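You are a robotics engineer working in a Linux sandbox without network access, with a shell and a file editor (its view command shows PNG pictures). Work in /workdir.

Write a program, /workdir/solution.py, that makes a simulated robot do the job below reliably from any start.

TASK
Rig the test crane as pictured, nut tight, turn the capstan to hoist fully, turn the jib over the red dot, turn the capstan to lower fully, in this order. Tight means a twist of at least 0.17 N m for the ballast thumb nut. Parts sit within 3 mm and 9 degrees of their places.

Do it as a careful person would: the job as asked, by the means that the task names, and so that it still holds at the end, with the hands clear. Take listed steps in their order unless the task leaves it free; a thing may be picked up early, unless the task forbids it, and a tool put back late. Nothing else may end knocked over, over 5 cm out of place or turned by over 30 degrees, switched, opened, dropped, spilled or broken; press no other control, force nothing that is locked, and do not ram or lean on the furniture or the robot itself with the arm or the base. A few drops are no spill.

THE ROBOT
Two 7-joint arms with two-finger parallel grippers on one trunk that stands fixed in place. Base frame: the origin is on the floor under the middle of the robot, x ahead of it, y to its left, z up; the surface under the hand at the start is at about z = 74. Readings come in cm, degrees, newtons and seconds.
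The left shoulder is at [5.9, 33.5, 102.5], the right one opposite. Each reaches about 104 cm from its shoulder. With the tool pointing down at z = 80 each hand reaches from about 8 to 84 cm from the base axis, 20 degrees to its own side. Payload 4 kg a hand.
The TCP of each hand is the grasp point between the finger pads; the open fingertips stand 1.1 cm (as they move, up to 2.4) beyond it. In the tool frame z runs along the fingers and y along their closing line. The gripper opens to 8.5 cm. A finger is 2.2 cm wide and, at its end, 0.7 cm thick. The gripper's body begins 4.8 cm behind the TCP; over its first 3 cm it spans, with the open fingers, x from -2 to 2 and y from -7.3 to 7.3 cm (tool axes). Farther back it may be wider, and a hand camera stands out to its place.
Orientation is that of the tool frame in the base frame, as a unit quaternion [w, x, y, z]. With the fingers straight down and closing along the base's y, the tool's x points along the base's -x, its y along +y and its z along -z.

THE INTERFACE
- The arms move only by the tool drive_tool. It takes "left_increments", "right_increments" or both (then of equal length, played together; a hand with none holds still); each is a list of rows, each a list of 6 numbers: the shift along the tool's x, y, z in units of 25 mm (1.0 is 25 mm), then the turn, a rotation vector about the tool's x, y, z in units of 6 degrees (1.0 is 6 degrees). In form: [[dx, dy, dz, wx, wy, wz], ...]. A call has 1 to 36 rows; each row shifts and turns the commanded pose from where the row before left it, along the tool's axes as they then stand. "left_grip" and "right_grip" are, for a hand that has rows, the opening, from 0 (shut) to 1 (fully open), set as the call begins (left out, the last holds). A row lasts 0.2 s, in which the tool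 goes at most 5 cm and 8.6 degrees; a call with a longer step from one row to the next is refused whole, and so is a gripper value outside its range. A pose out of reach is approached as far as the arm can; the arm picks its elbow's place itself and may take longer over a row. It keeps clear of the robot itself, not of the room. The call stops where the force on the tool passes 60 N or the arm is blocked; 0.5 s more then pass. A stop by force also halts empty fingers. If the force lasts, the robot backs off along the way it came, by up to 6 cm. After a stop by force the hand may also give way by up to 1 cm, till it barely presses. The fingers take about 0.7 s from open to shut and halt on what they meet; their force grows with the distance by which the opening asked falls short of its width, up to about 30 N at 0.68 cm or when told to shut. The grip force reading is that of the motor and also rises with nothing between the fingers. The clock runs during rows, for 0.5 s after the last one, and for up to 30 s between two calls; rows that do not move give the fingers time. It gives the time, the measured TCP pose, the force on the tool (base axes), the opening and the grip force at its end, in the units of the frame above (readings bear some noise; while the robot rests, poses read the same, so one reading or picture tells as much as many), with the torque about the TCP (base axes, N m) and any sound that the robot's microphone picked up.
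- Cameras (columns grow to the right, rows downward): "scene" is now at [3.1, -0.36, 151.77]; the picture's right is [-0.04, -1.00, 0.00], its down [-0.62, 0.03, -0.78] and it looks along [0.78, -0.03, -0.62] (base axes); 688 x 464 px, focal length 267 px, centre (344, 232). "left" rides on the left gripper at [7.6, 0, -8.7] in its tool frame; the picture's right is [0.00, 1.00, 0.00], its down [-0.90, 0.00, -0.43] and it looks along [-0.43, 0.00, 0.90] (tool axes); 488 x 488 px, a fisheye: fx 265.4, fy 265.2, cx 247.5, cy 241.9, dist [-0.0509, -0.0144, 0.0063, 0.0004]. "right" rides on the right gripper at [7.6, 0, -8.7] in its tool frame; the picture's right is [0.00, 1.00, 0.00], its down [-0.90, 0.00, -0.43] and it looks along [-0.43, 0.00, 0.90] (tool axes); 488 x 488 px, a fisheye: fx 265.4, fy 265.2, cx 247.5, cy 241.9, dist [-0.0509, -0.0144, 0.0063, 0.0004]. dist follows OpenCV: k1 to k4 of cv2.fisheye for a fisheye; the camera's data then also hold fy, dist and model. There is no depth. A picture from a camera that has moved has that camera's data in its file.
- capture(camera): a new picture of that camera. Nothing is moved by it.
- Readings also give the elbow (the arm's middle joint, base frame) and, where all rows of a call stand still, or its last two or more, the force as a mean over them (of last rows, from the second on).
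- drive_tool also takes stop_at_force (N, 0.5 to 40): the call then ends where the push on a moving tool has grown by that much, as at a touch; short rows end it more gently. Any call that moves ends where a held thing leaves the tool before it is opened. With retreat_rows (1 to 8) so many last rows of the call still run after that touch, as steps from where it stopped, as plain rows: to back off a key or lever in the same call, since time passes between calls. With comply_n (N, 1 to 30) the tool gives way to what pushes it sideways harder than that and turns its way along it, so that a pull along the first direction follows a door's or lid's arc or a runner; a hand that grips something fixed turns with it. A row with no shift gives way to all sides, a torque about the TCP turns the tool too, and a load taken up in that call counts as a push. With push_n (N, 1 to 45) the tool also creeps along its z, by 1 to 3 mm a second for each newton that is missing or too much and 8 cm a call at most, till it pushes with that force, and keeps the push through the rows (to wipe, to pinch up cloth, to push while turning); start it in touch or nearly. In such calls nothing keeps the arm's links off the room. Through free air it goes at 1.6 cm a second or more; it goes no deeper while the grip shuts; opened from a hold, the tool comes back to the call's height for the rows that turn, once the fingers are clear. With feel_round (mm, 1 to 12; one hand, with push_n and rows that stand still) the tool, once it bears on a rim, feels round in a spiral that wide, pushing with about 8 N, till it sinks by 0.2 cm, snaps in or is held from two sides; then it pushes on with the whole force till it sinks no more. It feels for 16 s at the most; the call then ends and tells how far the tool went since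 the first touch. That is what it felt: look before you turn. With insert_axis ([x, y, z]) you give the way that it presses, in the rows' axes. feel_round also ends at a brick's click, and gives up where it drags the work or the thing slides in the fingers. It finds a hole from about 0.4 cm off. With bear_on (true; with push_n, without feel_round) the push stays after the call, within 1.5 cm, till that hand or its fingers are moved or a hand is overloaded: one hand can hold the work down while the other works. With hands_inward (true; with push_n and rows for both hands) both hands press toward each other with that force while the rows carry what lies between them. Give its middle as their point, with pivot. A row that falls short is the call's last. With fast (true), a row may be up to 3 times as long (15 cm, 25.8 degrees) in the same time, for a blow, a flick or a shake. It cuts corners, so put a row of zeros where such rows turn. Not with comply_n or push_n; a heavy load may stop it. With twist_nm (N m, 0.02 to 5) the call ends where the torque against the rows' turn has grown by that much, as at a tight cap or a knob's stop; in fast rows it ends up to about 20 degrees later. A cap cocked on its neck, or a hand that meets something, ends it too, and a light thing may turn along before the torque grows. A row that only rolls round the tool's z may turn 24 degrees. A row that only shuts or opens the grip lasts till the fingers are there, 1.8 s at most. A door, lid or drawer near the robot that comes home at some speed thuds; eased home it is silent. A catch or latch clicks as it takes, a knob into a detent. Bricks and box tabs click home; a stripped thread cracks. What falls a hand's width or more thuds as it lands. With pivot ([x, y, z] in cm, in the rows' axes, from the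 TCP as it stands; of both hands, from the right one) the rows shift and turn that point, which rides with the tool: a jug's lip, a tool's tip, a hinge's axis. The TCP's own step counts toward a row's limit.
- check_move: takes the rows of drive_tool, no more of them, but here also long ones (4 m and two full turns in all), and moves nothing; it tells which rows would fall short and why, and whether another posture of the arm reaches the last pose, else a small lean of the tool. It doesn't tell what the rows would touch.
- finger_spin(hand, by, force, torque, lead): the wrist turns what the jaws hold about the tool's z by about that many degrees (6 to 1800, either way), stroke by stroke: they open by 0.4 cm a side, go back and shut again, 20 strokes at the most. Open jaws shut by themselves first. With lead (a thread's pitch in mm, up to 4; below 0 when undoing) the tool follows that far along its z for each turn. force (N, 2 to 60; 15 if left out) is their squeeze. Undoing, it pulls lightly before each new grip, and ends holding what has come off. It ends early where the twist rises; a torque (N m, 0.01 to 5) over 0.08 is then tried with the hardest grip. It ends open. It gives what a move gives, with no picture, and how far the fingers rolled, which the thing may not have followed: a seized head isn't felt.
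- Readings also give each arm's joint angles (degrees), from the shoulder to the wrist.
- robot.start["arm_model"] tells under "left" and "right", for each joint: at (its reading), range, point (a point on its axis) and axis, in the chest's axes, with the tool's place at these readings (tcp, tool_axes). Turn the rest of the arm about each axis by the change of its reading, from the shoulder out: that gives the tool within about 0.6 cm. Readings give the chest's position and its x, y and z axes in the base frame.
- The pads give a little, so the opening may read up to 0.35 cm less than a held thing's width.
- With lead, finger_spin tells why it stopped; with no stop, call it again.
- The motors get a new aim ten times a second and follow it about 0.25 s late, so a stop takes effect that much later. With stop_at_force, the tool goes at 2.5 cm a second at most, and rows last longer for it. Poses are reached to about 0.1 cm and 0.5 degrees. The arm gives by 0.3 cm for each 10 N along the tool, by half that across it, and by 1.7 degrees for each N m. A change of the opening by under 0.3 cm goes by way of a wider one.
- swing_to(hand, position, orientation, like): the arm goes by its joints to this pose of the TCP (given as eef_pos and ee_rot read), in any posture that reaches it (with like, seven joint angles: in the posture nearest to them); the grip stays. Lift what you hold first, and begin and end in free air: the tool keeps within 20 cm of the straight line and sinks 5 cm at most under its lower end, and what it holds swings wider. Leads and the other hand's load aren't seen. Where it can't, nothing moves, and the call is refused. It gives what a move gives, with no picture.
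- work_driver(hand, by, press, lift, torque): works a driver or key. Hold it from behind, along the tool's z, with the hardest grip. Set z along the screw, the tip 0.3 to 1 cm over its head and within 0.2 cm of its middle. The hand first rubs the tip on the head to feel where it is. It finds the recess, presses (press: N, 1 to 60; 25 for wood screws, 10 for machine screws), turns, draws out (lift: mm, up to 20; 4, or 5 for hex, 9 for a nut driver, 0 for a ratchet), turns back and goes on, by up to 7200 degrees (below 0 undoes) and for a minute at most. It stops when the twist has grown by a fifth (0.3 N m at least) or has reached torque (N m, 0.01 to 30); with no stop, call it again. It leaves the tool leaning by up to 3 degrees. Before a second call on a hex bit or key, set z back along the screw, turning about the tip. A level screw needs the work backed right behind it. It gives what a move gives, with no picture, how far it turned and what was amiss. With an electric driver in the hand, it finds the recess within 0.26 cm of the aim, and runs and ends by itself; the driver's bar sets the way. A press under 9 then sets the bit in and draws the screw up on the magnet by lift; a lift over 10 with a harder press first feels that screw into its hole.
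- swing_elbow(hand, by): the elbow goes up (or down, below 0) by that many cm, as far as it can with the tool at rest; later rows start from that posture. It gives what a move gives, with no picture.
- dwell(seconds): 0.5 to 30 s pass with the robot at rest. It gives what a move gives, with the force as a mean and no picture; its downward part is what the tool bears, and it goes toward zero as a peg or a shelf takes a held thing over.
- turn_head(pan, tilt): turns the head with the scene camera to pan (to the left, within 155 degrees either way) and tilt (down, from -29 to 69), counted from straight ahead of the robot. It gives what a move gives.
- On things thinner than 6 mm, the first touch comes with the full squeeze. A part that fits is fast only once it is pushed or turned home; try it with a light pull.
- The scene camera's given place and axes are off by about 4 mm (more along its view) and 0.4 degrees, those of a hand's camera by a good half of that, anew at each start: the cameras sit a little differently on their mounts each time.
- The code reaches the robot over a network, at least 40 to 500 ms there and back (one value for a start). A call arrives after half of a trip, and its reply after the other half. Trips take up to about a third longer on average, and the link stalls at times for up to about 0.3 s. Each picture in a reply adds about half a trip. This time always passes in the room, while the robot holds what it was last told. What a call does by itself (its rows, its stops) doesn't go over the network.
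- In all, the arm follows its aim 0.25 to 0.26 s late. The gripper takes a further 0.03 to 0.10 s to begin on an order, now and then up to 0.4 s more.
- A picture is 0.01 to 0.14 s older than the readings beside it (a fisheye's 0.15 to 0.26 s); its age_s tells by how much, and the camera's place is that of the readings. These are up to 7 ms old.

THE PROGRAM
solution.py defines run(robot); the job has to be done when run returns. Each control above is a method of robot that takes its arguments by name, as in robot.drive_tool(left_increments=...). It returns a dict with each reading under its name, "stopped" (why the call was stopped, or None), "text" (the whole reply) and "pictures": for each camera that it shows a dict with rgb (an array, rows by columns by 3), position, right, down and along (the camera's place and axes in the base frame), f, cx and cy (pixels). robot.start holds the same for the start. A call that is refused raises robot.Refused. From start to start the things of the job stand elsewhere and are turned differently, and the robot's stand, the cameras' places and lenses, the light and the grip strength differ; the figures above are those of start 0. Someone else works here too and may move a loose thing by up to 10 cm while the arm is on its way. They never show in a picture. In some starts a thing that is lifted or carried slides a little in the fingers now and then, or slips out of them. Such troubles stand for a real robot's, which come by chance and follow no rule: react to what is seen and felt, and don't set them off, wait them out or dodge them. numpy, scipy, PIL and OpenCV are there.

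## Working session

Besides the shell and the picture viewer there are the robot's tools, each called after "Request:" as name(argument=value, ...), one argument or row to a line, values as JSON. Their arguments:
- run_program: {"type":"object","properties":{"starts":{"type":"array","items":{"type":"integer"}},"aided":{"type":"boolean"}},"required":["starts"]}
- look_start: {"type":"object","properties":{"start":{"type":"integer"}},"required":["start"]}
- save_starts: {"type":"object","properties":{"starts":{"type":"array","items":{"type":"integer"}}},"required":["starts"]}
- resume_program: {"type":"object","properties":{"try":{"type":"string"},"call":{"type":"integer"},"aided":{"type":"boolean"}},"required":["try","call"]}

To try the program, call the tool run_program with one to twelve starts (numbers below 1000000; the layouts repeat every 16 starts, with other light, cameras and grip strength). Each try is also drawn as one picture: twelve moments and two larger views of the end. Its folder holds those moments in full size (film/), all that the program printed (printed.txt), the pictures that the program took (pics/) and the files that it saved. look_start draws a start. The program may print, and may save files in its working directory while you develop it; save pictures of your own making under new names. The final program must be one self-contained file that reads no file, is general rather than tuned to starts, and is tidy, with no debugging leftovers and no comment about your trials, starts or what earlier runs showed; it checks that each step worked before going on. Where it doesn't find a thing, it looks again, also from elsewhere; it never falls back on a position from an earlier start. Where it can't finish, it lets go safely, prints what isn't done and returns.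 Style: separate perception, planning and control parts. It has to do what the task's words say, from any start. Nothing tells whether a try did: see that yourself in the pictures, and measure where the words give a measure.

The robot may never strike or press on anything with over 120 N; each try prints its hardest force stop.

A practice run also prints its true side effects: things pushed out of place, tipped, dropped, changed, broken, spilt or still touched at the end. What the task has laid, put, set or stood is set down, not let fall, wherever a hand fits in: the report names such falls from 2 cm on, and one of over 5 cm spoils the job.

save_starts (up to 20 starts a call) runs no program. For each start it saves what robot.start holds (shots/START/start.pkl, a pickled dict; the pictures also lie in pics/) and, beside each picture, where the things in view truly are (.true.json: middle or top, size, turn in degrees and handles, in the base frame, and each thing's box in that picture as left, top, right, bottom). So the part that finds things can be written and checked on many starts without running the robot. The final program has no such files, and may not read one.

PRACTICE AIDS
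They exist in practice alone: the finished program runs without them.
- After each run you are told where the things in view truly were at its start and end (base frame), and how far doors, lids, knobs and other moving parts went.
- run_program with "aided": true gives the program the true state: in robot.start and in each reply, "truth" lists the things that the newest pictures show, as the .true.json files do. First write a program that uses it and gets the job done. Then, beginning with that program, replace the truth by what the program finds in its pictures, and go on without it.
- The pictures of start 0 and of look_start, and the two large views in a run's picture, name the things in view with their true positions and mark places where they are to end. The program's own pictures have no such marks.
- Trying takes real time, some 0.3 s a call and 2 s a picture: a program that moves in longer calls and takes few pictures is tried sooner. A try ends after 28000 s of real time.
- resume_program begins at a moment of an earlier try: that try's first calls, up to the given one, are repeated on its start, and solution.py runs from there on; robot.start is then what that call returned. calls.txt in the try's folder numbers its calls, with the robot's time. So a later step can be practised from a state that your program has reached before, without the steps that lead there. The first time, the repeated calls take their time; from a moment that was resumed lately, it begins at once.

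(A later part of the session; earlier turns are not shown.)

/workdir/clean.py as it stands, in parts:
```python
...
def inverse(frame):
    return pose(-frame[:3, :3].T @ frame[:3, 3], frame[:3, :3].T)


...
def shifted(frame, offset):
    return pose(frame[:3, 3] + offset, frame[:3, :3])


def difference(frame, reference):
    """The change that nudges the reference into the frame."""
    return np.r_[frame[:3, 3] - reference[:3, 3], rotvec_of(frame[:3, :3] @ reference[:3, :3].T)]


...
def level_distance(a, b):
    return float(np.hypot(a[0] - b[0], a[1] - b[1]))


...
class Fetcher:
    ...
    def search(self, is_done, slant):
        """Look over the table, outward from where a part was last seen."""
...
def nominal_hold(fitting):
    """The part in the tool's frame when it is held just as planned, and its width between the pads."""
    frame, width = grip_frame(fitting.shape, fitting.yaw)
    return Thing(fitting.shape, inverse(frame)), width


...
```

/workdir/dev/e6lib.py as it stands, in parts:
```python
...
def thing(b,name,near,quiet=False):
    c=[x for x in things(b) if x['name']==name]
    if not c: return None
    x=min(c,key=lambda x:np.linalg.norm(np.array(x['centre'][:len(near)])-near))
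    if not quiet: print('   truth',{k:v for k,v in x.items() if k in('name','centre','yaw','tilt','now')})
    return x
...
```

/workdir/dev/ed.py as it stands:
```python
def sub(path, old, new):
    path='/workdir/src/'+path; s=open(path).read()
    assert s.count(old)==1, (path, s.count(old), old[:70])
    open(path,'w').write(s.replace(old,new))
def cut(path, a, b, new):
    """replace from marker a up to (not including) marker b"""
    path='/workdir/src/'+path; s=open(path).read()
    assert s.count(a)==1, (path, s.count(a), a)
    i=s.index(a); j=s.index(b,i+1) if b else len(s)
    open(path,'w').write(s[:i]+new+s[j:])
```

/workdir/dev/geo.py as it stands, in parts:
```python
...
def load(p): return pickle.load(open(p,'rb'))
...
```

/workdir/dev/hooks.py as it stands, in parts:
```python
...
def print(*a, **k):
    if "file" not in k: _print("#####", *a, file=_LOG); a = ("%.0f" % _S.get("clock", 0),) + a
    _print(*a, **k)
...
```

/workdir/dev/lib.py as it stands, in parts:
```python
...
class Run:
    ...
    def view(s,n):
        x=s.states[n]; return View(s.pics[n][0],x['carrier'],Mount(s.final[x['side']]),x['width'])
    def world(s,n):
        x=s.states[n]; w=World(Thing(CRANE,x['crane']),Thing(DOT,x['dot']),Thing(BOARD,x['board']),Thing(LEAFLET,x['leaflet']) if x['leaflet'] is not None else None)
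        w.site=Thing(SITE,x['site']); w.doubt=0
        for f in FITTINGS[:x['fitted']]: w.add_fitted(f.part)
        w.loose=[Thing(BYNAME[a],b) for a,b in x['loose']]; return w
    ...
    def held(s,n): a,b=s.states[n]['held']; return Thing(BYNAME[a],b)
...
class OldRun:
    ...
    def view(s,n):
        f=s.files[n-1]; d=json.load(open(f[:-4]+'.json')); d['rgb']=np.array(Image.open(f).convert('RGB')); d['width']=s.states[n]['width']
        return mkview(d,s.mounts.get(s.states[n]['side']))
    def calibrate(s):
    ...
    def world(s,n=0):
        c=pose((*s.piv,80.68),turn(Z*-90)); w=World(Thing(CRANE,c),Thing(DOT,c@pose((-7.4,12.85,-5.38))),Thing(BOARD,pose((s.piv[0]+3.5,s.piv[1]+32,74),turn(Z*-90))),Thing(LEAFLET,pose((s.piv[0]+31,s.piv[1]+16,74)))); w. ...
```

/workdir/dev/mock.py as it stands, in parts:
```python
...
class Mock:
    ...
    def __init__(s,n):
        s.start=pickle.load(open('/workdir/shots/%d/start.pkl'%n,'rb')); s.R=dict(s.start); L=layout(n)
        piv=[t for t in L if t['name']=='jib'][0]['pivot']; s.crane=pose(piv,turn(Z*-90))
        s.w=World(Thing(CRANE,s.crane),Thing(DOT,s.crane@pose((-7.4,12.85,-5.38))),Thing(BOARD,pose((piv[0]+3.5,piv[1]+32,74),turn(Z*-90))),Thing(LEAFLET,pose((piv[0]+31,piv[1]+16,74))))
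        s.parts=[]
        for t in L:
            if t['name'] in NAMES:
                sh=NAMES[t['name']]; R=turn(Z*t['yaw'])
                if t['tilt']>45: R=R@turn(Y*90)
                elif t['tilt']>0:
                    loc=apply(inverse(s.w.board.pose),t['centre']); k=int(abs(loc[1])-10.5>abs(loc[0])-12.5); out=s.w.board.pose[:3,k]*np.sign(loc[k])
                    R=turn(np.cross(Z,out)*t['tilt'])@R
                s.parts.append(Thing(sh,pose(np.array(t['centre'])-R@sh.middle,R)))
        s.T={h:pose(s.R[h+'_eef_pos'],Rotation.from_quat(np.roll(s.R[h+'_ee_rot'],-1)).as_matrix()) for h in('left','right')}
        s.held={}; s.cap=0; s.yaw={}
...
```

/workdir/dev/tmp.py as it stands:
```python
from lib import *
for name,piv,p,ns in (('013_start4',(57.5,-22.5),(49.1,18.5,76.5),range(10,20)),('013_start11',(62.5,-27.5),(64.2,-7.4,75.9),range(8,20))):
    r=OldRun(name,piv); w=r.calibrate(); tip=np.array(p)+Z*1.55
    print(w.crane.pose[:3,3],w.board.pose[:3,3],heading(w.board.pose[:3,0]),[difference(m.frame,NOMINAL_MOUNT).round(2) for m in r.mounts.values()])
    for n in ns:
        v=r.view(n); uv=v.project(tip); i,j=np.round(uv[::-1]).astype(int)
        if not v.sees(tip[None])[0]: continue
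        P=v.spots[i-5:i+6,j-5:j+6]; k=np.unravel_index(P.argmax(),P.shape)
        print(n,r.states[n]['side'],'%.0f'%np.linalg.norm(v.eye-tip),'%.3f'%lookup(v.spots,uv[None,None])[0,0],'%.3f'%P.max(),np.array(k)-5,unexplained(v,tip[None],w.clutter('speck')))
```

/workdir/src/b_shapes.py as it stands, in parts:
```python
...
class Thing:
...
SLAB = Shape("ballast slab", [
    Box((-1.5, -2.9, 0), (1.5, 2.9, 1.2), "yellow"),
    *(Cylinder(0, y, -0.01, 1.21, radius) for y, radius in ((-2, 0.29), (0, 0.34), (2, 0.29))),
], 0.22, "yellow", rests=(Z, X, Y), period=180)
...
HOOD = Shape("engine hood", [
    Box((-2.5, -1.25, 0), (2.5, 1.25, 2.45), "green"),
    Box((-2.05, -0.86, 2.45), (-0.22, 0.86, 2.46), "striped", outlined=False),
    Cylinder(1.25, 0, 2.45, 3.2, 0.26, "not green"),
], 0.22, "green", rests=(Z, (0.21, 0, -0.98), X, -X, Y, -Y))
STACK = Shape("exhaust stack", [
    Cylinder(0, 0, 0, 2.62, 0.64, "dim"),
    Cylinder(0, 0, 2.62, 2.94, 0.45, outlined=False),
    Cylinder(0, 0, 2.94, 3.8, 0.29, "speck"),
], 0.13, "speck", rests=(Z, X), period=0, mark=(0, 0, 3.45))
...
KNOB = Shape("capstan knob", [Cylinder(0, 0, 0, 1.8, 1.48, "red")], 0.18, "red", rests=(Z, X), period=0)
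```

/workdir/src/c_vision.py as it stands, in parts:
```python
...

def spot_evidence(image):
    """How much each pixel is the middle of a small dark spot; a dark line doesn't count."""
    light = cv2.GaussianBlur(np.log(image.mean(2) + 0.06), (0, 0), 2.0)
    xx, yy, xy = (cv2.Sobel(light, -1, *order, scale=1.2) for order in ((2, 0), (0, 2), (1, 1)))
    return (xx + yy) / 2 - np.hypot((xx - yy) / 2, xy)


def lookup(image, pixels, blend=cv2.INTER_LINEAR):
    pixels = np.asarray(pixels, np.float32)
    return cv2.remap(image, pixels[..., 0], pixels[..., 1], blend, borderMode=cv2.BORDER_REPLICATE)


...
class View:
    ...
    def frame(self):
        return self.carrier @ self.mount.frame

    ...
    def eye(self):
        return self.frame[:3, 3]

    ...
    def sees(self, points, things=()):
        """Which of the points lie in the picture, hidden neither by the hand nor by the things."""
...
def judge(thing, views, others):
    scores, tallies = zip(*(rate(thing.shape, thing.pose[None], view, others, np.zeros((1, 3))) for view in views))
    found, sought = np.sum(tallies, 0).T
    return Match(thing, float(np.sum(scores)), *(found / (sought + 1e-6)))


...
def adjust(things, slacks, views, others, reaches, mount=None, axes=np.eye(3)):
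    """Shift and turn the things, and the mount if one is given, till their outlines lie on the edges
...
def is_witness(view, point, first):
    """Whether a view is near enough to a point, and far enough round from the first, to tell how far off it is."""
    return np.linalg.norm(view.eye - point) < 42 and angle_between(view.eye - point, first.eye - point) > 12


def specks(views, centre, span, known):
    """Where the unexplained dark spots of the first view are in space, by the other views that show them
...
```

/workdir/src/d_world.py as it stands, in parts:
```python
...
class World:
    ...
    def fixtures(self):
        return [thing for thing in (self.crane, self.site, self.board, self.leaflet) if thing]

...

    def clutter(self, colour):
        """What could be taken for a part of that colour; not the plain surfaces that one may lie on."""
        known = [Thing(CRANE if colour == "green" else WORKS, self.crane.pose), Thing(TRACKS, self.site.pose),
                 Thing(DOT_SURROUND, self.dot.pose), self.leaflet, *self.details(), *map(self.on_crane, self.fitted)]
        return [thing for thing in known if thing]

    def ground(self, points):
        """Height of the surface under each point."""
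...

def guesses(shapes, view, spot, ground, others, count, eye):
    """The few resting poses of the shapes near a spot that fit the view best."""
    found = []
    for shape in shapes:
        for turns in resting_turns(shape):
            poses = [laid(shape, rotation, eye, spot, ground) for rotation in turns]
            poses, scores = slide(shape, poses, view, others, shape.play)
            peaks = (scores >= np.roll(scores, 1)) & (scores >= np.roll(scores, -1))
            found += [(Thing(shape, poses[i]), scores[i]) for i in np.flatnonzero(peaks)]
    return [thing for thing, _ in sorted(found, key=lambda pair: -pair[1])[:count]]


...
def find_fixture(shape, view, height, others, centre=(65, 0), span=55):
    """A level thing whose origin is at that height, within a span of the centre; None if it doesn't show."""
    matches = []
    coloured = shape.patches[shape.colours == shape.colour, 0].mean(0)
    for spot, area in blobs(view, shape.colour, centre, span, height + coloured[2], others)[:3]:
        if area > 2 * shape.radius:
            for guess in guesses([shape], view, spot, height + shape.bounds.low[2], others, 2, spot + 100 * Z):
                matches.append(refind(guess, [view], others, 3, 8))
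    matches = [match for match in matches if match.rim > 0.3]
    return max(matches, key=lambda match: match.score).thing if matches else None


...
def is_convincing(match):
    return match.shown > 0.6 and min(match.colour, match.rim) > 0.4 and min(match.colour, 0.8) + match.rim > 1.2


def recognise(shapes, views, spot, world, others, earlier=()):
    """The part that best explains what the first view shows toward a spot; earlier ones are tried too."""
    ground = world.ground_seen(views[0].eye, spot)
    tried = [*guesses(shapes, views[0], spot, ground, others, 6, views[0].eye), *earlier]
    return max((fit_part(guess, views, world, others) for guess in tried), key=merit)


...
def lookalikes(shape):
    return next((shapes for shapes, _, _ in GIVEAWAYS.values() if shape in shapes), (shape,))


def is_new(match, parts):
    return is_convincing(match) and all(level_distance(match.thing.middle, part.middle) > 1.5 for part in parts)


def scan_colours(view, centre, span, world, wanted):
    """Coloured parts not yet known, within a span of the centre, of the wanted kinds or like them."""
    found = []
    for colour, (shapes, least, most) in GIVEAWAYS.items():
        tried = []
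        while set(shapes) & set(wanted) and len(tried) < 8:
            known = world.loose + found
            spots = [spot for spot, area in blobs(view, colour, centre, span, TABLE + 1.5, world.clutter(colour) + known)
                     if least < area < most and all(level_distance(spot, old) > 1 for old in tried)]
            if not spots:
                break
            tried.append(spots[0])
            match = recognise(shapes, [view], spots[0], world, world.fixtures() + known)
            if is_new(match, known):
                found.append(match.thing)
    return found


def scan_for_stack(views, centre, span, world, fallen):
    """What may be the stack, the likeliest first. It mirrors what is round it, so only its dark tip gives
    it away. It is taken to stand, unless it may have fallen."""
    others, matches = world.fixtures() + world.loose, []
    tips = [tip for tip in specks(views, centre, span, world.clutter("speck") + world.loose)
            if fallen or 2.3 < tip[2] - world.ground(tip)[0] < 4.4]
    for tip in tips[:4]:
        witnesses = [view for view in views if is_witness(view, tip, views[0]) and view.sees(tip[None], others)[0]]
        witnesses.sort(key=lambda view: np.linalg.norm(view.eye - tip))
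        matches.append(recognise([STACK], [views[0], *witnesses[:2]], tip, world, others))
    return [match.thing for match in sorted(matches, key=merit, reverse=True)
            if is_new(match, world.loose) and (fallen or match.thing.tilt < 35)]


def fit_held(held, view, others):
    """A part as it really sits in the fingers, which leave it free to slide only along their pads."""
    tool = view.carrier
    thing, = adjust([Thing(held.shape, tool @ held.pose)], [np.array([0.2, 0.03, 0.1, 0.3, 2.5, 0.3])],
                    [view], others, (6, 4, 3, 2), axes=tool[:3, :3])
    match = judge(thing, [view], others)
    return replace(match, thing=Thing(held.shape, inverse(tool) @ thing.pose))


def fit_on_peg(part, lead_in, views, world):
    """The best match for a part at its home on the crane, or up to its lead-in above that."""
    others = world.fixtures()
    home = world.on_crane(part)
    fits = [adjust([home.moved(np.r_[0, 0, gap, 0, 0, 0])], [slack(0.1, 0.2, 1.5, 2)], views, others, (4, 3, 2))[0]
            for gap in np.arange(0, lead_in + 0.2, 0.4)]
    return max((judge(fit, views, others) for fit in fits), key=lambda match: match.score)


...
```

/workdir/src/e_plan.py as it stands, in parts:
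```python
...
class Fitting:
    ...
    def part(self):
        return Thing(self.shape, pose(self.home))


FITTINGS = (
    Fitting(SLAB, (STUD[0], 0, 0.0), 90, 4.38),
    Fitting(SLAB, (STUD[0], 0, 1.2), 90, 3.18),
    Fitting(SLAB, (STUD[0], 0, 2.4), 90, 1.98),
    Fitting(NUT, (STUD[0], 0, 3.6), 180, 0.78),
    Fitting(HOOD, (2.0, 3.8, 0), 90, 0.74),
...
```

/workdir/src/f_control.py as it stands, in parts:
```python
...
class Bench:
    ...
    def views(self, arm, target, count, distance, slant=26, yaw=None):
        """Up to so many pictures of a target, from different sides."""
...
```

```bash
cd /workdir && for s in 4 11 1; do grep -E "\* (refind|judge)" runs/013_start$s/log.txt | head -9 | cut -c1-200; grep -E "calibrate.*capture" runs/013_start$s/log.txt | awk '{printf "%s%s ", $6,$NF}'; echo; done; python - <<'EOF'
import json,glob
for f in glob.glob('/workdir/shots/4/pics/*scene.true.json'):
    for t in json.load(open(f))['things']: print(t)
EOF
```

```text
   * refind crane [57.63, -22.94, 80.68] yaw -89.9 tilt 0.0 ERR [0.13, -0.44, -0.02] tyaw 0.0 ttilt None score 355.9 col 0.99 rim 0.71 shown 1.00
   * refind crane [57.62, -17.24, 80.68] yaw 90.3 tilt 0.0 ERR [0.12, 5.26, -0.02] tyaw 0.0 ttilt None score 142.1 col 0.92 rim 0.44 shown 1.00
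   * refind red dot [70.65, -15.58, 75.31] yaw -2.0 tilt 0.0 score 22.3 col 0.99 rim 0.97 shown 1.00
   * refind parts board [61.21, 9.26, 74.3] yaw 0.2 tilt 0.0 score 486.3 col 0.86 rim 0.66 shown 1.00
   * refind parts board [59.28, 7.13, 74.3] yaw 90.5 tilt 0.0 score 311.2 col 0.73 rim 0.54 shown 1.00
   * refind parts board [59.78, -51.94, 74.3] yaw -0.1 tilt 0.0 score 119.5 col 0.50 rim 0.42 shown 0.99
   * refind parts board [56.85, -62.39, 74.3] yaw 85.2 tilt 0.0 score 131.2 col 0.60 rim 0.38 shown 1.00
   * refind parts board [42.07, 53.75, 74.3] yaw 88.8 tilt 0.0 score 47.8 col 0.50 rim 0.30 shown 1.00
   * refind parts board [43.99, 51.87, 74.3] yaw -0.1 tilt 0.0 score -6.0 col 0.45 rim 0.27 shown 1.00
r2 r3 r4 r5 r6 r7 r8 r9 l10 l11 l12 l13 l14 
   * refind crane [62.76, -27.61, 80.68] yaw -90.3 tilt 0.0 ERR [0.26, -0.11, -0.02] tyaw 0.0 ttilt None score 327.1 col 0.99 rim 0.68 shown 1.00
   * refind crane [62.86, -21.95, 80.68] yaw 89.1 tilt 0.0 ERR [0.36, 5.55, -0.02] tyaw 0.0 ttilt None score 153.1 col 0.89 rim 0.46 shown 1.00
   * refind red dot [75.86, -20.25, 75.31] yaw 2.0 tilt 0.0 score 21.3 col 0.98 rim 0.97 shown 1.00
   * refind parts board [66.53, 4.57, 74.3] yaw 0.1 tilt 0.0 score 637.2 col 0.92 rim 0.86 shown 1.00
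   * refind parts board [64.76, 6.54, 74.3] yaw 90.0 tilt 0.0 score 317.6 col 0.78 rim 0.47 shown 1.00
   * refind parts board [47.72, 49.11, 74.3] yaw 88.0 tilt 0.0 score 91.8 col 0.51 rim 0.34 shown 1.00
   * refind parts board [49.75, 52.2, 74.3] yaw -2.0 tilt 0.0 score 34.6 col 0.53 rim 0.25 shown 1.00
   * refind leaflet [92.76, -10.69, 87.23] yaw -0.3 tilt 0.0 score 1631.4 col 0.96 rim 0.84 shown 1.00
   * refind leaflet [106.04, -9.69, 87.23] yaw -173.6 tilt 0.0 score 707.7 col 0.99 rim 0.37 shown 1.00
r2 r3 r4 r5 r6 r7 r8 r9 l10 l11 l12 l13 l14 
   * refind crane [62.48, -12.76, 80.68] yaw -90.5 tilt 0.0 ERR [-0.02, -0.26, -0.02] tyaw 0.0 ttilt None score 276.3 col 0.99 rim 0.61 shown 1.00
   * refind crane [62.56, -7.13, 80.68] yaw 88.9 tilt 0.0 ERR [0.06, 5.37, -0.02] tyaw 0.0 ttilt None score 134.7 col 0.92 rim 0.43 shown 1.00
   * refind red dot [75.53, -5.4, 75.31] yaw -0.0 tilt 0.0 score 21.3 col 0.98 rim 0.95 shown 1.00
   * refind parts board [66.71, 19.15, 74.3] yaw -0.3 tilt 0.0 score 467.2 col 0.86 rim 0.64 shown 1.00
   * refind parts board [64.8, 21.27, 74.3] yaw 89.6 tilt 0.0 score 283.6 col 0.79 rim 0.38 shown 1.00
   * refind parts board [62.25, -43.04, 74.3] yaw 88.2 tilt 0.0 score 242.1 col 0.61 rim 0.48 shown 1.00
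   * refind parts board [64.7, -41.06, 74.3] yaw -0.6 tilt 0.0 score 175.6 col 0.50 rim 0.49 shown 1.00
   * refind leaflet [90.84, 10.29, 87.23] yaw 1.6 tilt 0.0 score 1694.5 col 0.93 rim 0.96 shown 1.00
   * refind leaflet [105.04, 10.16, 87.23] yaw -178.4 tilt 0.0 score 853.2 col 0.97 rim 0.38 shown 1.00
r2 r3 r4 r5 r6 r7 r8 r9 r10 r11 r12 r13 r14 r15 r16 r17 r18 r19 r20 r21 r22 r23 r24 r25 l26 l27 l28 l29 l30 
{'name': 'ballast slab', 'centre': [43.9, 4.7, 74.6], 'size': [3.0, 5.8, 1.2], 'yaw': 43.0, 'tilt': 0, 'foot_top_z': [74.0, 75.2], 'box': [301, 277, 325, 301]}
{'name': 'ballast slab', 'centre': [65.2, 9.1, 75.2], 'size': [3.0, 5.8, 1.2], 'yaw': -66.0, 'tilt': 0, 'foot_top_z': [74.6, 75.8], 'box': [288, 215, 306, 234]}
{'name': 'ballast slab', 'centre': [64.5, 0.4, 75.2], 'size': [3.0, 5.8, 1.2], 'yaw': -140.0, 'tilt': 0, 'foot_top_z': [74.6, 75.8], 'box': [316, 216, 337, 234]}
{'name': 'ballast thumb nut', 'centre': [50.2, 25.3, 74.7], 'size': [2.4, 2.4, 1.5], 'yaw': -71.0, 'tilt': 0, 'foot_top_z': [74.0, 75.5], 'box': [229, 267, 240, 277]}
{'name': 'engine hood', 'centre': [56.9, 2.8, 76.2], 'size': [5.0, 2.6, 3.2], 'yaw': -114.0, 'tilt': 0, 'foot_top_z': [74.6, 77.8], 'box': [309, 237, 329, 253]}
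{'name': 'exhaust stack', 'centre': [49.1, 18.5, 76.5], 'size': [1.3, 1.3, 3.8], 'yaw': -149.0, 'tilt': 0, 'foot_top_z': [74.6, 78.4], 'box': [256, 266, 263, 277]}
{'name': 'crane cab', 'centre': [69.5, 19.2, 76.6], 'size': [3.9, 2.7, 4.0], 'yaw': 144.0, 'tilt': 0, 'foot_top_z': [74.6, 78.5], 'box': [253, 203, 271, 222]}
{'name': 'capstan knob', 'centre': [56.9, 12.2, 75.5], 'size': [3.0, 3.0, 1.8], 'yaw': -86.0, 'tilt': 0, 'foot_top_z': [74.6, 76.4], 'box': [279, 242, 291, 254]}
{'name': 'capstan', 'centre': [57.5, -19.1, 82.1], 'moves': 'turns', 'axis': [0.0, 0.0, -1.0], 'pivot': [57.5, -19.1, 80.7], 'now': -0.0, 'shut_open': [0.0, 300.0], 'box': [392, 216, 407, 232]}
{'name': 'jib', 'centre': [57.5, -23.4, 83.7], 'moves': 'turns', 'axis': [0.0, 0.0, 1.0], 'pivot': [57.5, -22.5, 80.7], 'now': 0.0, 'shut_open': [0.0, 170.0], 'box': [370, 176, 482, 245]}
{'name': 'hoist rope', 'centre': [57.5, -37.3, 93.6], 'moves': 'turns', 'axis': [0.0, -1.0, 0.0], 'pivot': [57.5, -37.3, 99.7], 'now': -0.0, 'shut_open': [-60.0, 60.0]}
{'name': 'hook block', 'centre': [57.5, -37.3, 80.0], 'moves': 'slides', 'axis': [0.0, 0.0, 1.0], 'now': -0.0, 'shut_open': [-0.1, 8.2], 'box': [459, 204, 474, 234]}
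{'name': 'crane test site', 'centre': [61.0, -22.5, 77.0], 'size': [35.0, 27.0, 6.0], 'yaw': -90.0, 'tilt': 0, 'foot_top_z': [74.0, 80.0], 'box': [343, 193, 480, 275]}
{'name': 'blue club t-shirt', 'centre': [55.5, -56.5, 77.1], 'corners': [[46.0, -58.9, 77.3], [63.8, -65.2, 76.0], [66.8, -50.9, 74.2], [46.9, -45.4, 74.1]], 'top_z': 84.4, 'box': [491, 205, 571, 267]}
{'name': 'crane parts board', 'centre': [61.0, 9.5, 74.7], 'size': [21.0, 25.0, 1.4], 'yaw': -90.0, 'tilt': 0, 'foot_top_z': [74.0, 75.4], 'box': [255, 204, 334, 278]}
{'name': 'leaflet', 'centre': [88.7, -0.5, 87.3], 'size': [42.0, 19.3, 26.5], 'yaw': -93.0, 'tilt': 0, 'foot_top_z': [74.0, 100.5], 'box': [251, 88, 395, 193]}
```

```bash
cd /workdir/dev && sed -i 's/s.piv\[1\]+32,74),turn(Z\*-90))/s.piv[1]+32,74))/' lib.py && sed -i 's/piv\[1\]+32,74),turn(Z\*-90))/piv[1]+32,74))/; s/abs(loc\[1\])-10.5>abs(loc\[0\])-12.5/abs(loc[1])-10.5>abs(loc[0])-12.5/' mock.py && rm /tmp/cal_*; export OMP_NUM_THREADS=1 OPENBLAS_NUM_THREADS=1; python tmp.py;  python t_tip3.py 0 1 > /tmp/a.txt 2>&1 & python t_tip3.py 1 3; wait; cat /tmp/a.txt
```

```text
[ 57.35384687 -22.53717255  80.67936626] [60.84311755  9.40664712 73.99895091] 0.15348007533089936 [array([ 0.02,  0.27,  0.02,  0.07, -0.33, -0.18]), array([ 0.18,  0.1 , -0.18, -0.21, -0.52, -0.07])]
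10 l 31 0.049 0.089 [-1  2] [ True]
12 l 25 0.103 0.157 [ 1 -1] [ True]
13 l 34 0.192 0.223 [0 1] [ True]
14 l 30 0.280 0.284 [0 0] [ True]
15 l 24 0.077 0.139 [-1 -2] [ True]
16 l 24 0.141 0.161 [0 0] [ True]
17 l 26 0.044 0.220 [-1 -2] [ True]
18 l 25 0.252 0.261 [-1  0] [ True]
19 l 24 0.141 0.172 [2 0] [ True]
[ 62.5786532  -27.43470696  80.67969812] [66.12472718  4.55997758 73.99979858] -0.030821575009970615 [array([-0.2 , -0.08,  0.12, -0.27,  0.01,  0.3 ]), array([ 0.01,  0.23, -0.21, -0.03, -0.25,  0.16])]
8 r 27 0.073 0.166 [1 0] [ True]
9 r 32 0.275 0.337 [1 0] [ True]
10 l 26 0.169 0.176 [1 1] [ True]
11 l 32 0.138 0.312 [-1 -2] [ True]
12 l 35 0.159 0.278 [-2  1] [ True]
13 l 31 0.007 0.058 [-2  1] [ True]
15 l 33 0.121 0.307 [-3  1] [ True]
16 l 30 0.044 0.353 [-2  0] [ True]
18 l 27 0.014 0.338 [-2  1] [ True]
19 l 26 0.197 0.376 [-3  0] [ True]
start1 31 2 - 1.2 0.3 3.8 0.9 | d13.4 t90 s-4.4 c1.16 r0.11 => 0 2.18
start1 32 3 VIS 29 *3.2 | d0.2 t0 s3.1 c1.17 r0.40 => 0 1.39
start1 33 5 -  |  => 0 0.03
start1 34 6 VIS 28  |  => 0 0.08
start1 35 6 VIS 23 *3.2 | d0.3 t4 s2.2 c1.07 r0.37 => 0 1.74
start1 36 7 - 3.3 | d32.5 t90 s-0.6 c0.27 r0.42 => 0 1.37
start1 37 7 -  |  => 0 0.15
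start1 38 7 -  |  => 0 0.69
start1 39 7 -  |  => 0 0.19
start1 40 7 -  |  => 0 0.15
start1 41 7 VIS 24  |  => 0 0.21
start4 15 4 VIS 24 1.2 *3.3 | d0.2 t0 s6.3 c1.10 r0.61 => 1 1.77
start4 16 5 VIS 24 *3.5 0.3 | d0.2 t1 s6.3 c1.06 r0.60 => 1 1.68
start4 17 6 VIS 26 *3.2 0.3 0.2 | d0.2 t0 s6.4 c0.98 r0.59 => 1 2.18
start4 18 6 - 3.9 4.3 -0.7 | d20.5 t82 s-1.9 c1.18 r0.27 ; d19.8 t9 s0.1 c1.50 r0.25 => 0 4.09
start4 19 6 -  |  => 0 0.05
start11 15 4 VIS 33 *3.0 0.3 0.3 | d0.1 t0 s6.8 c1.40 r0.47 => 1 2.54
start11 16 5 VIS 30 *3.2 | d0.1 t0 s5.8 c1.15 r0.55 => 1 1.43
start11 17 5 - 1.0 |  => 0 0.22
start11 18 6 VIS 27 *3.3 0.3 | d0.1 t0 s10.0 c1.43 r0.60 => 1 2.37
start11 19 6 VIS 26 *3.6 1.0 | d0.2 t0 s6.1 c1.46 r0.57 => 1 2.26
start11 20 7 -  |  => 0 0.26
start11 21 7 - 0.9 |  => 0 0.29
start11 22 7 - 1.7 |  => 0 0.07
start11 23 7 - 1.3 |  => 0 0.14
start11 24 7 -  |  => 0 0.14
start11 25 7 -  |  => 0 0.10
start11 26 7 -  |  => 0 0.04
start11 27 7 - 0.1 |  => 0 0.10
start11 28 7 -  |  => 0 0.09
start11 29 7 -  |  => 0 0.05
start11 30 7 -  |  => 0 0.05
start11 31 7 -  |  => 0 0.05
start11 32 7 - 0.9 |  => 0 0.07
start11 33 7 - 0.3 1.3 |  => 0 0.11
start11 34 7 -  |  => 0 0.03
start11 35 7 - 4.2 5.4 | d52.9 t0 s-2.6 c0.18 r0.17 => 0 1.03
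start11 36 7 -  |  => 0 0.05
start11 37 7 - 1.2 |  => 0 0.10
start11 38 7 -  |  => 0 0.08
start11 39 7 -  |  => 0 0.06
start11 40 7 -  |  => 0 0.13
start11 41 7 -  |  => 0 0.59
start11 42 7 -  |  => 0 0.08
start11 136 0 -  |  => 0 0.02
start11 139 0 VIS 25 *3.2 0.3 | d2.3 t88 s5.0 c1.46 r0.42 => 0 1.48
start11 140 0 -  |  => 0 0.18
start11 141 0 VIS 24 *3.5 4.1 0.2 | d2.3 t90 s4.9 c1.05 r0.33 ; d11.9 t90 s-2.2 c-0.00 r0.04 => 0 1.87
start11 142 0 -  |  => 0 0.05
start11 145 0 VIS 25 *2.8 0.1 | d0.1 t0 s5.8 c1.20 r0.51 => 1 1.80
start11 146 0 -  |  => 0 0.17
start11 147 0 VIS 24 *2.8 0.4 | d1.8 t90 s3.6 c0.83 r0.29 => 0 1.86
start11 148 0 -  |  => 0 0.01
start11 149 0 VIS 31 4.2 3.9 0.5 0.3 *3.3 0.9 0.3 | d28.0 t8 s-2.5 c1.48 r0.12 ; d28.4 t7 s-0.6 c1.17 r0.28 ; d0.5 t1 s5.1 c0.78 r0.50 => 1 5.42
start11 150 0 - 0.8 |  => 0 0.23
start11 151 0 VIS 31 0.8 2.8 *3.2 0.9 | d28.1 t117 s-1.9 c0.28 r0.32 ; d0.1 t1 s4.0 c1.21 r0.41 => 1 2.54
start11 152 0 - 3.9 4.0 1.8 0.9 | d28.2 t8 s-1.7 c1.46 r0.23 ; d24.9 t94 s-2.6 c0.55 r0.14 => 0 2.27
start11 153 0 - 4.0 4.0 -1.0 0.8 0.3 | d27.3 t9 s-5.1 c1.20 r0.05 ; d28.7 t90 s-4.1 c0.97 r0.14 => 0 2.81
start11 154 0 -  |  => 0 0.04
start11 155 0 -  |  => 0 0.03
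start11 156 0 -  |  => 0 0.41
start11 157 0 VIS 25 *3.0 | d0.2 t0 s9.3 c1.40 r0.57 => 1 1.33
start11 158 0 - 2.6 | d13.1 t90 s0.6 c0.95 r0.23 => 0 2.40
start11 159 0 -  |  => 0 0.03
```

```bash
cd /workdir/dev && export OMP_NUM_THREADS=1 OPENBLAS_NUM_THREADS=1; python - <<'EOF'
from ed import *
cut('c_vision.py','def spot_evidence','def lookup','''def spot_evidence(image):
    """How much each pixel is the middle of a small dark spot; a dark line doesn't count."""
    def at_scale(blur):
        light = cv2.GaussianBlur(np.log(image.mean(2) + 0.06), (0, 0), blur)
        xx, yy, xy = (cv2.Sobel(light, -1, *order, scale=0.3 * blur ** 2) for order in ((2, 0), (0, 2), (1, 1)))
        return (xx + yy) / 2 - np.hypot((xx - yy) / 2, xy)

    return (at_scale(2.0) + at_scale(3.2)) / 2


''')
cut('d_world.py','def scan_for_stack','def fit_held','''def find_stack(views, centre, span, world, fallen):
    """The exhaust stack within a span of the centre, or None. It mirrors what is round it, so only its dark
    tip gives it away; the tip's height tells whether it stands. It has to, unless it may have fallen."""
    first, others, matches = views[0], world.fixtures() + world.loose, []
    tips = [(tip, tip[2] - world.ground(tip)[0]) for tip in specks(views, centre, span, world.clutter() + world.loose)]
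    for tip, height in [(tip, height) for tip, height in tips if 2.3 < height < 4.4 or fallen and height < 1.5][:4]:
        witnesses = sorted((view for view in views if is_witness(view, tip, first) and view.sees(tip[None], others)[0]),
                           key=lambda view: np.linalg.norm(view.eye - tip))
        tried = [guess for guess in guesses([STACK], first, tip, tip[2] - height, others, first.eye)
                 if (guess.tilt < 45) == (height > 2)]
        matches += [fit_part(guess, [first, *witnesses[:2]], world, others) for guess in tried[:3]]
    matches = [match for match in matches if match.score > 1.5 and match.colour > 0.6 and match.shown > 0.6
               and match.rim > (0.3 if match.thing.tilt < 45 else 0.45)]
    return max(matches, key=merit).thing if matches else None


''')
sub('d_world.py','def guesses(shapes, view, spot, ground, others, count, eye):\n    """The few resting poses of the shapes near a spot that fit the view best."""','def guesses(shapes, view, spot, ground, others, eye):\n    """Resting poses of the shapes near a spot that fit the view, best first."""')
sub('d_world.py','key=lambda pair: -pair[1])[:count]]','key=lambda pair: -pair[1])]')
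sub('d_world.py','others, 2, spot + 100 * Z):','others, spot + 100 * Z)[:2]:')
sub('d_world.py','others, 6, views[0].eye), *earlier]','others, views[0].eye)[:6], *earlier]')
sub('d_world.py','def clutter(self, colour):','def clutter(self, colour=""):')
cut('d_world.py','def is_new(','def scan_colours','')
sub('d_world.py','''            if is_new(match, known):
''','''            if is_convincing(match) and all(level_distance(match.thing.middle, part.middle) > 1.5 for part in known):
''')
EOF
cat > t_tip3.py <<'EOF'
from lib import *
import lib
_rec=fit_part; L=[]
def fit_part(*a):
    m=_rec(*a)
    if m.thing.shape is STACK: L.append(m)
    return m
lib.fit_part=fit_part
def show(views,c,span,w,p,fallen):
    tip=np.array(p)+Z*1.55; v=views[0]
    t0=time.time(); S=specks(views,c,span,w.clutter()+w.loose)
    vis=v.sees(np.array([tip]),[w.crane])[0] and np.abs(tip-c)[:2].max()<15
    L.clear(); F=find_stack(views,c,span,w,fallen)
    if vis or L: print(name[4:],n,x['where'][-22:-11],len(w.loose),'VIS %.0f'%np.linalg.norm(v.eye-tip) if vis else '-',' '.join(('*' if np.linalg.norm(s-tip)<0.8 else '')+'%.1f'%(s[2]-w.ground(s)[0]) for s in S),'|',
       ' ; '.join('d%.1f t%.0f s%.1f c%.2f r%.2f'%(np.linalg.norm(m.thing.middle-p),m.thing.tilt,m.score,m.colour,m.rim) for m in L if m.score>0),'=>',F and '%.2f'%np.linalg.norm(F.middle-p),'%.2f'%(time.time()-t0))
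for name,piv,p,upto in (('013_start11',(62.5,-27.5),(64.2,-7.4,75.9),222),('013_start1',(62.5,-12.5),(59.9,8.2,75.9),184),('013_start4',(57.5,-22.5),(49.1,18.5,76.5),117))[int(sys.argv[1]):int(sys.argv[2])]:
    r=OldRun(name,piv); w=r.calibrate(); views=[]
    for n,x in r.states.items():
        if x['side']!='s' and ('search' in x['where'] or 'calib' in x['where']) and (n<45 or 135<n<160):
            v=r.view(n); views=[v]+views[:7]
            if 'search' not in x['where']: continue
            if n>45: w.loose=[]
            d=(v.frame[:3,2]); c=v.eye+d*(75-v.eye[2])/d[2]
            if n<45: w.loose+=scan_colours(v,c,16,w,[SLAB,HOOD,KNOB])
            show(views,c,16,w,p,True)
    w.loose=[]
    for l in open(r.d+'/log.txt'):
        m=re.search(r'PIC (\d+)',l)
        if m: n=int(m[1]); x=r.states[n]
        m=re.search(r'recognise exhaust stack (\[.*?\]).*ERR (\[.*?\])',l)
        if m and 'inspect' in x['where'] and np.linalg.norm(eval(m[2]))<2:
            p=np.array(eval(m[1]))-eval(m[2]); show([r.view(n-1),r.view(n)],p,3,w,p,True);  show([r.view(n),r.view(n-1)],p,3,w,p,True)
EOF
python t_tip3.py 0 1 > /tmp/a.txt 2>&1 & python t_tip3.py 1 3; wait; cat /tmp/a.txt
```

```text
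start1 31 search 2 - 0.6 1.0 3.8 |  => None 2.00
start1 32 search 3 VIS 29 *3.2 | d0.2 t0 s3.1 c1.17 r0.40 => 0.19 0.39
start1 34 search 6 VIS 28 *3.0 | d0.2 t0 s1.6 c0.89 r0.41 => 0.18 0.37
start1 35 search 6 VIS 23 *3.5 *3.5 | d0.3 t4 s2.2 c1.07 r0.37 ; d0.2 t0 s0.9 c0.96 r0.35 => 0.30 0.71
start1 36 search 7 - 3.5 |  => None 0.61
start1 37 search 7 - 0.3 | d28.8 t101 s2.0 c0.40 r0.28 => None 0.92
start1 38 search 7 - 3.2 |  => None 0.66
start1 41 search 7 VIS 24  |  => None 0.14
start1 137 find>search 0 - 4.2 2.5 2.1 |  => None 1.08
start1 139 find>search 0 - 4.0 2.2 3.5 2.4 5.4 |  => None 1.45
start1 140 find>search 0 - 0.6 3.0 2.0 |  => None 0.97
start1 99 tch>inspect 0 VIS 19 *2.8 | d0.3 t0 s4.6 c1.10 r0.53 => 0.26 0.26
start1 99 tch>inspect 0 VIS 19 *3.0 | d0.3 t0 s4.6 c1.10 r0.54 => 0.26 0.27
start1 102 tch>inspect 0 VIS 19 *2.8 | d0.2 t0 s9.4 c1.45 r0.82 => 0.22 0.17
start1 102 tch>inspect 0 VIS 18 *2.8 | d0.2 t0 s9.4 c1.45 r0.82 => 0.22 0.16
start4 15 search 4 VIS 24 *3.2 1.2 0.5 | d0.2 t0 s10.0 c1.21 r0.67 => 0.23 3.18
start4 16 search 5 VIS 24 *3.5 0.5 | d0.2 t1 s6.3 c1.06 r0.60 ; d2.5 t89 s1.0 c0.65 r0.36 => 0.20 1.25
start4 17 search 6 VIS 26 *3.2 0.5 0.0 | d0.2 t0 s6.4 c0.98 r0.59 => 0.23 2.32
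start4 18 search 6 - 3.9 5.0 -0.7 -0.3 | d1.1 t78 s0.9 c0.50 r0.43 => None 2.14
start4 67 tch>inspect 0 VIS 19 *2.9 | d0.1 t0 s7.0 c1.26 r0.68 => 0.13 0.42
start4 67 tch>inspect 0 VIS 19 *3.0 | d0.1 t0 s6.9 c1.25 r0.68 => 0.13 0.51
start4 70 tch>inspect 0 VIS 19 *3.2 | d0.2 t0 s10.0 c1.46 r0.86 => 0.15 0.22
start4 70 tch>inspect 0 VIS 19 *3.0 | d0.2 t0 s10.1 c1.46 r0.86 => 0.15 0.18
start11 15 search 4 VIS 33 *3.0 0.8 0.3 0.3 | d0.1 t0 s6.8 c1.40 r0.47 => 0.14 3.30
start11 16 search 5 VIS 30 *3.2 0.8 0.9 | d0.1 t0 s5.8 c1.15 r0.55 => 0.10 2.90
start11 17 search 5 - 1.0 |  => None 1.59
start11 18 search 6 VIS 27 *3.3 0.3 1.5 | d0.1 t0 s10.0 c1.43 r0.60 ; d1.3 t90 s0.3 c1.16 r0.13 ; d2.1 t90 s3.1 c1.37 r0.25 ; d2.1 t90 s2.7 c1.33 r0.23 => 0.11 1.14
start11 19 search 6 VIS 26 *3.6 1.0 0.3 0.2 | d0.2 t0 s6.1 c1.46 r0.57 ; d2.3 t88 s2.1 c0.90 r0.27 ; d2.1 t90 s2.6 c1.41 r0.24 ; d0.5 t95 s1.5 c1.24 r0.25 => 0.16 3.80
start11 21 search 7 - 0.9 | d25.0 t87 s1.1 c1.09 r0.23 => None 1.46
start11 23 search 7 - 1.3 1.8 |  => None 1.20
start11 31 search 7 - 0.6 0.5 | d42.7 t92 s0.0 c0.46 r0.17 ; d41.4 t90 s1.5 c0.00 r0.61 => None 1.31
start11 32 search 7 - 0.8 1.3 |  => None 1.33
start11 33 search 7 - 1.3 0.3 | d43.9 t106 s0.2 c0.55 r0.20 => None 1.72
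start11 35 search 7 - 4.2 1.3 |  => None 1.52
start11 37 search 7 - 1.2 |  => None 0.83
start11 40 search 7 - 4.3 |  => None 0.89
start11 41 search 7 - 2.8 5.0 |  => None 1.18
start11 139 find>search 0 VIS 25 *3.0 0.6 0.8 | d0.1 t0 s4.4 c1.35 r0.52 ; d2.6 t83 s3.8 c1.02 r0.43 ; d2.0 t90 s3.0 c1.37 r0.27 => 0.11 1.63
start11 140 find>search 0 - 2.5 |  => None 0.48
start11 141 find>search 0 VIS 24 *3.2 | d0.6 t1 s3.3 c0.91 r0.42 => 0.63 0.39
start11 145 find>search 0 VIS 25 *3.0 0.5 | d0.1 t0 s5.8 c1.20 r0.51 ; d2.5 t81 s3.1 c0.72 r0.36 ; d2.0 t90 s2.1 c0.94 r0.19 => 0.09 0.83
start11 146 find>search 0 - 2.6 |  => None 0.39
start11 147 find>search 0 VIS 24 *3.0 4.1 | d0.2 t1 s2.6 c0.91 r0.42 ; d11.2 t10 s0.1 c0.36 r0.28 => 0.19 1.02
start11 149 find>search 0 VIS 31 4.0 *3.2 0.5 0.5 3.6 0.8 0.6 | d0.5 t1 s5.1 c0.78 r0.50 => 0.51 1.88
start11 151 find>search 0 VIS 31 *3.0 0.3 1.0 3.0 1.3 | d0.1 t1 s4.0 c1.21 r0.41 => 0.12 2.57
start11 152 find>search 0 - 3.8 4.2 1.8 1.0 | d28.0 t6 s0.3 c1.48 r0.32 => None 2.78
start11 153 find>search 0 - 4.2 4.2 -1.0 1.5 0.3 0.8 | d15.5 t75 s0.5 c1.45 r0.41 => None 1.77
start11 156 find>search 0 - 2.8 |  => None 0.53
start11 157 find>search 0 VIS 25 *3.0 | d0.2 t0 s9.3 c1.40 r0.57 => 0.18 0.36
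start11 158 find>search 0 - 2.6 |  => None 0.32
start11 175 tch>inspect 0 VIS 19 *2.8 | d0.1 t0 s5.9 c1.45 r0.60 => 0.09 0.25
start11 175 tch>inspect 0 VIS 19 *2.8 0.5 | d0.1 t0 s5.9 c1.45 r0.60 ; d2.2 t91 s0.4 c0.26 r0.27 => 0.09 0.69
```

```bash
cd /workdir/dev && export OMP_NUM_THREADS=1 OPENBLAS_NUM_THREADS=1; python - <<'EOF'
from ed import *
# ---- perception
cut('d_world.py','def find_stack','def fit_held','''def find_stack(views, centre, span, world):
    """The exhaust stack within a span of the centre, or None. It mirrors what is round it, so only its dark
    tip gives it away; the tip's height tells whether it stands."""
    first, others, matches = views[0], world.fixtures() + world.loose, []
    tips = [(tip, tip[2] - world.ground(tip)[0]) for tip in specks(views, centre, span, world.clutter() + world.loose)]
    for tip, height in [tip for tip in tips if 2.3 < tip[1] < 4.4][:3] + [tip for tip in tips if 0.2 < tip[1] < 1.5][:2]:
        witnesses = sorted((view for view in views if is_witness(view, tip, first) and view.sees(tip[None], others)[0]),
                           key=lambda view: np.linalg.norm(view.eye - tip))
        tried = [guess for guess in guesses([STACK], first, tip, tip[2] - height, others, first.eye)
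                 if (guess.tilt < 45) == (height > 2)]
        matches += [fit_part(guess, [first, *witnesses[:2]], world, others) for guess in tried[:3]]
    matches = [match for match in matches if match.score > 1.5 and match.colour > 0.6 and match.shown > 0.6
               and match.rim > (0.3 if match.thing.tilt < 45 else 0.45)]
    return max(matches, key=merit).thing if matches else None


def examine(part, views, world):
    """What close views show where a part was seen, exactly; None if they show no part there."""
    if part.shape is STACK:
        return find_stack(views, part.mark, 4, world)
    match = recognise(lookalikes(part.shape), views, part.middle, world, world.fixtures() + world.loose, [part])
    return match.thing if is_convincing(match) else None


''')
cut('d_world.py','def fit_held','def fit_on_peg','''def fit_held(held, view, others):
    """A part as it really sits in the fingers, which leave it free to slide and tip only along their pads."""
    def fit(guess, tipping):
        thing, = adjust([guess], [np.array([0.2, 0.03, 0.1, 0.3, tipping, 0.3])], [view], others, (6, 4, 3, 2),
                        axes=view.carrier[:3, :3])
        return judge(thing, [view], others)

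    level = max((fit(Thing(held.shape, view.carrier @ shifted(held.pose, Z * sunk)), 0.3) for sunk in (0, 0.3, 0.6)),
                key=lambda match: match.score)
    match = max(level, fit(level.thing, 4.0), key=lambda match: match.score + 0.1 * abs(match.score) * (match is level))
    return replace(match, thing=Thing(held.shape, inverse(view.carrier) @ match.thing.pose))


''')
EOF
cat > t_held.py <<'EOF'
from lib import *
for name,piv in (('013_start11',(62.5,-27.5)),('013_start1',(62.5,-12.5)),('013_start4',(57.5,-22.5))):
    r=OldRun(name,piv); w=r.calibrate()
    for l in open(r.d+'/log.txt'):
        m=re.search(r'PIC (\d+)',l)
        if m: n=int(m[1])
        m=re.search(r'fit_held (.*?) (\[.*?\]).*ERR (\[.*?\]).*ttilt (\d+)',l)
        if m:
            f=[f for f in FITTINGS if f.shape.name==m[1]][0]; held=nominal_hold(f)[0]; v=r.view(n); true=np.array(eval(m[2]))-eval(m[3])
            a=fit_held(held,v,[w.crane]); t=Thing(held.shape,v.carrier@a.thing.pose)
            print(name[4:],m[1][-5:],'old',m[3],'new',(t.middle-true).round(2),'d',difference(a.thing.pose,held.pose)[[0,2,4]].round(2),'tilt %.1f'%t.tilt,m[4],'%.1f %.2f'%(a.score,a.rim))
EOF
python t_held.py
```

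```text
start11  slab old [-0.03, 0.03, -0.04] new [-0.01  0.06 -0.21] d [ 0.03  0.18 -0.19] tilt 0.3 0 26.6 0.79
start11  slab old [-0.02, -0.02, 0.04] new [-0.04  0.   -0.09] d [ 0.04  0.17 -0.17] tilt 0.3 0 26.6 0.83
start11  slab old [0.03, 0.03, 0.01] new [ 0.06 -0.   -0.13] d [-0.06  0.17 -0.2 ] tilt 0.3 1 25.9 0.79
start11  slab old [-0.04, 0.06, -0.04] new [ 0.03  0.06 -0.06] d [-0.02  0.12 -0.09] tilt 0.7 0 25.8 0.80
start11  slab old [-0.05, 0.05, 0.05] new [-0.02  0.02 -0.03] d [-0.    0.05 -0.13] tilt 0.4 0 27.2 0.82
start11  slab old [-0.02, 0.05, 0.05] new [ 0.01  0.05 -0.04] d [ 0.    0.05 -0.12] tilt 0.0 0 25.8 0.80
start11 b nut old [-0.07, -0.0, 0.02] new [ 0.1  -0.17 -0.34] d [-0.12  0.43 -0.01] tilt 0.2 0 5.3 0.49
start11 b nut old [-0.05, 0.05, 0.1] new [0.08 0.12 0.13] d [ 0.15 -0.01  0.01] tilt 0.4 0 5.4 0.50
start11  hood old [0.01, 0.03, -0.17] new [-0.12  0.06 -0.42] d [-0.12  0.35  0.08] tilt 0.2 0 23.9 0.61
start11  hood old [0.02, -0.02, -0.13] new [-0.05  0.02 -0.29] d [-0.02  0.19  0.01] tilt 2.3 2 22.4 0.53
start11 stack old [0.03, -0.01, 0.06] new [-0.02  0.01 -0.2 ] d [-0.07  0.25  0.06] tilt 0.3 1 1.7 0.52
start11 stack old [0.04, -0.03, 0.04] new [ 0.07 -0.01  0.05] d [ 0.08 -0.01  0.01] tilt 0.6 0 1.3 0.45
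start11 cab old [0.04, 0.0, 0.01] new [0.15 0.09 0.01] d [0.1  0.12 0.27] tilt 0.4 1 18.2 0.60
start11 cab old [-0.03, -0.02, 0.07] new [0.09 0.06 0.05] d [0.13 0.07 0.38] tilt 1.1 1 19.0 0.65
start11  knob old [0.03, -0.02, -0.21] new [ 0.14 -0.15 -0.45] d [-0.27  0.39 -0.02] tilt 0.1 0 9.2 0.58
start11  knob old [-0.01, -0.03, -0.19] new [ 0.08 -0.22 -0.49] d [-0.29  0.41  0.01] tilt 0.3 1 6.9 0.51
start1  slab old [-0.07, -0.04, -0.11] new [ 0.07 -0.05 -0.08] d [-0.06  0.06 -0.18] tilt 0.1 0 25.9 0.76
start1  slab old [-0.0, -0.05, -0.11] new [ 0.12 -0.09 -0.06] d [-0.01  0.   -0.01] tilt 0.6 1 25.7 0.79
start1  slab old [-0.02, -0.11, -0.08] new [ 0.09 -0.14 -0.11] d [ 0.08  0.15 -0.13] tilt 0.2 0 26.1 0.77
start1  slab old [-0.03, -0.12, -0.11] new [ 0.08 -0.14 -0.07] d [ 0.07  0.17 -0.09] tilt 0.2 0 25.4 0.76
start1  slab old [-0.09, -0.11, -0.04] new [ 0.   -0.1  -0.04] d [-0.07  0.11 -0.15] tilt 0.1 0 25.9 0.77
start1  slab old [-0.04, -0.1, -0.11] new [ 0.06 -0.12 -0.12] d [-0.07  0.11 -0.05] tilt 0.3 0 24.8 0.74
start1 b nut old [0.08, 0.07, -0.04] new [ 0.18 -0.11 -0.18] d [-0.13  0.16 -0.02] tilt 0.4 1 5.3 0.57
start1 b nut old [0.06, -0.04, -0.04] new [ 0.16 -0.22 -0.21] d [-0.17  0.19 -0.03] tilt 0.2 0 4.9 0.41
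start1  hood old [-0.2, -0.03, -0.28] new [ 0.04 -0.05 -0.14] d [ 0.    0.24 -0.02] tilt 0.3 0 22.4 0.63
start1  hood old [-0.02, -0.01, -0.2] new [ 0.1  -0.01 -0.16] d [ 0.07  0.16 -0.07] tilt 2.4 2 20.3 0.48
start1 stack old [-0.0, -0.07, -0.03] new [-0.19 -0.17 -0.45] d [-0.21  0.52  0.05] tilt 0.1 0 1.5 0.51
start1 stack old [-0.04, -0.11, 0.02] new [-0.07 -0.13 -0.16] d [-0.03  0.26  0.51] tilt 1.6 1 1.1 0.45
start1 cab old [0.04, -0.01, -0.19] new [ 0.17 -0.02 -0.12] d [ 0.   -0.01  0.33] tilt 0.4 1 16.7 0.60
start1 cab old [-0.05, 0.07, -0.02] new [ 0.1   0.02 -0.01] d [ 0.03 -0.06  0.33] tilt 1.0 1 17.2 0.56
start1  knob old [0.03, -0.13, -0.22] new [ 0.1  -0.37 -0.5 ] d [-0.16  0.53 -0.  ] tilt 0.2 0 8.3 0.55
start1  knob old [0.08, -0.09, -0.23] new [ 0.17 -0.32 -0.5 ] d [-0.16  0.54  0.01] tilt 1.3 1 7.0 0.49
start4  slab old [-0.07, -0.01, 0.05] new [-0.2  -0.02 -0.05] d [ 0.14  0.39 -0.22] tilt 0.4 1 27.5 0.81
start4  slab old [0.04, -0.08, 0.07] new [-0.12 -0.08 -0.03] d [ 0.15  0.38 -0.23] tilt 0.2 0 28.0 0.83
start4  slab old [-0.04, -0.06, -0.09] new [-0.14 -0.08 -0.1 ] d [ 0.16  0.05 -0.17] tilt 0.2 0 28.6 0.83
start4  slab old [-0.0, -0.04, -0.03] new [-0.15 -0.06 -0.05] d [ 0.17  0.04 -0.1 ] tilt 0.2 0 27.7 0.81
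start4  slab old [0.03, -0.01, 0.09] new [-0.12 -0.04  0.01] d [-0.07  0.5  -0.09] tilt 0.1 1 28.5 0.83
start4  slab old [0.09, 0.0, 0.35] new [-0.14 -0.01  0.01] d [-0.06  0.48 -0.05] tilt 1.0 0 27.3 0.80
start4 b nut old [-0.0, 0.0, 0.07] new [-0.22 -0.26 -0.24] d [-0.32  0.46 -0.05] tilt 0.1 0 5.8 0.59
start4 b nut old [0.01, 0.01, 0.09] new [-0.12 -0.08 -0.01] d [-0.1   0.21 -0.01] tilt 0.2 0 5.0 0.41
start4  hood old [-0.14, -0.05, -0.18] new [-0.28 -0.07 -0.22] d [-0.03  0.42  0.05] tilt 0.2 0 24.0 0.65
start4  hood old [0.0, 0.02, -0.11] new [-0.23 -0.02 -0.22] d [0.01 0.39 0.07] tilt 2.7 2 22.4 0.55
start4 stack old [-0.01, -0.03, 0.01] new [-0.17 -0.05 -0.08] d [-0.02  0.24  0.05] tilt 0.3 0 1.6 0.51
start4 stack old [-0.04, -0.04, 0.09] new [-0.08 -0.07  0.22] d [ 0.12  0.02 -0.04] tilt 0.2 1 1.2 0.43
start4 cab old [0.07, -0.01, -0.01] new [-0.1  -0.07  0.07] d [0.16 0.08 0.1 ] tilt 0.5 0 19.6 0.65
start4 cab old [-0.02, 0.04, 0.02] new [-0.12 -0.07  0.01] d [0.15 0.1  0.31] tilt 0.9 1 19.4 0.66
start4  knob old [0.04, -0.09, -0.18] new [-0.08 -0.29 -0.34] d [-0.23  0.46  0.01] tilt 0.1 0 9.3 0.63
start4  knob old [-0.02, -0.02, -0.12] new [-0.15 -0.21 -0.33] d [-0.21  0.44  0.01] tilt 1.5 2 6.7 0.51
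```

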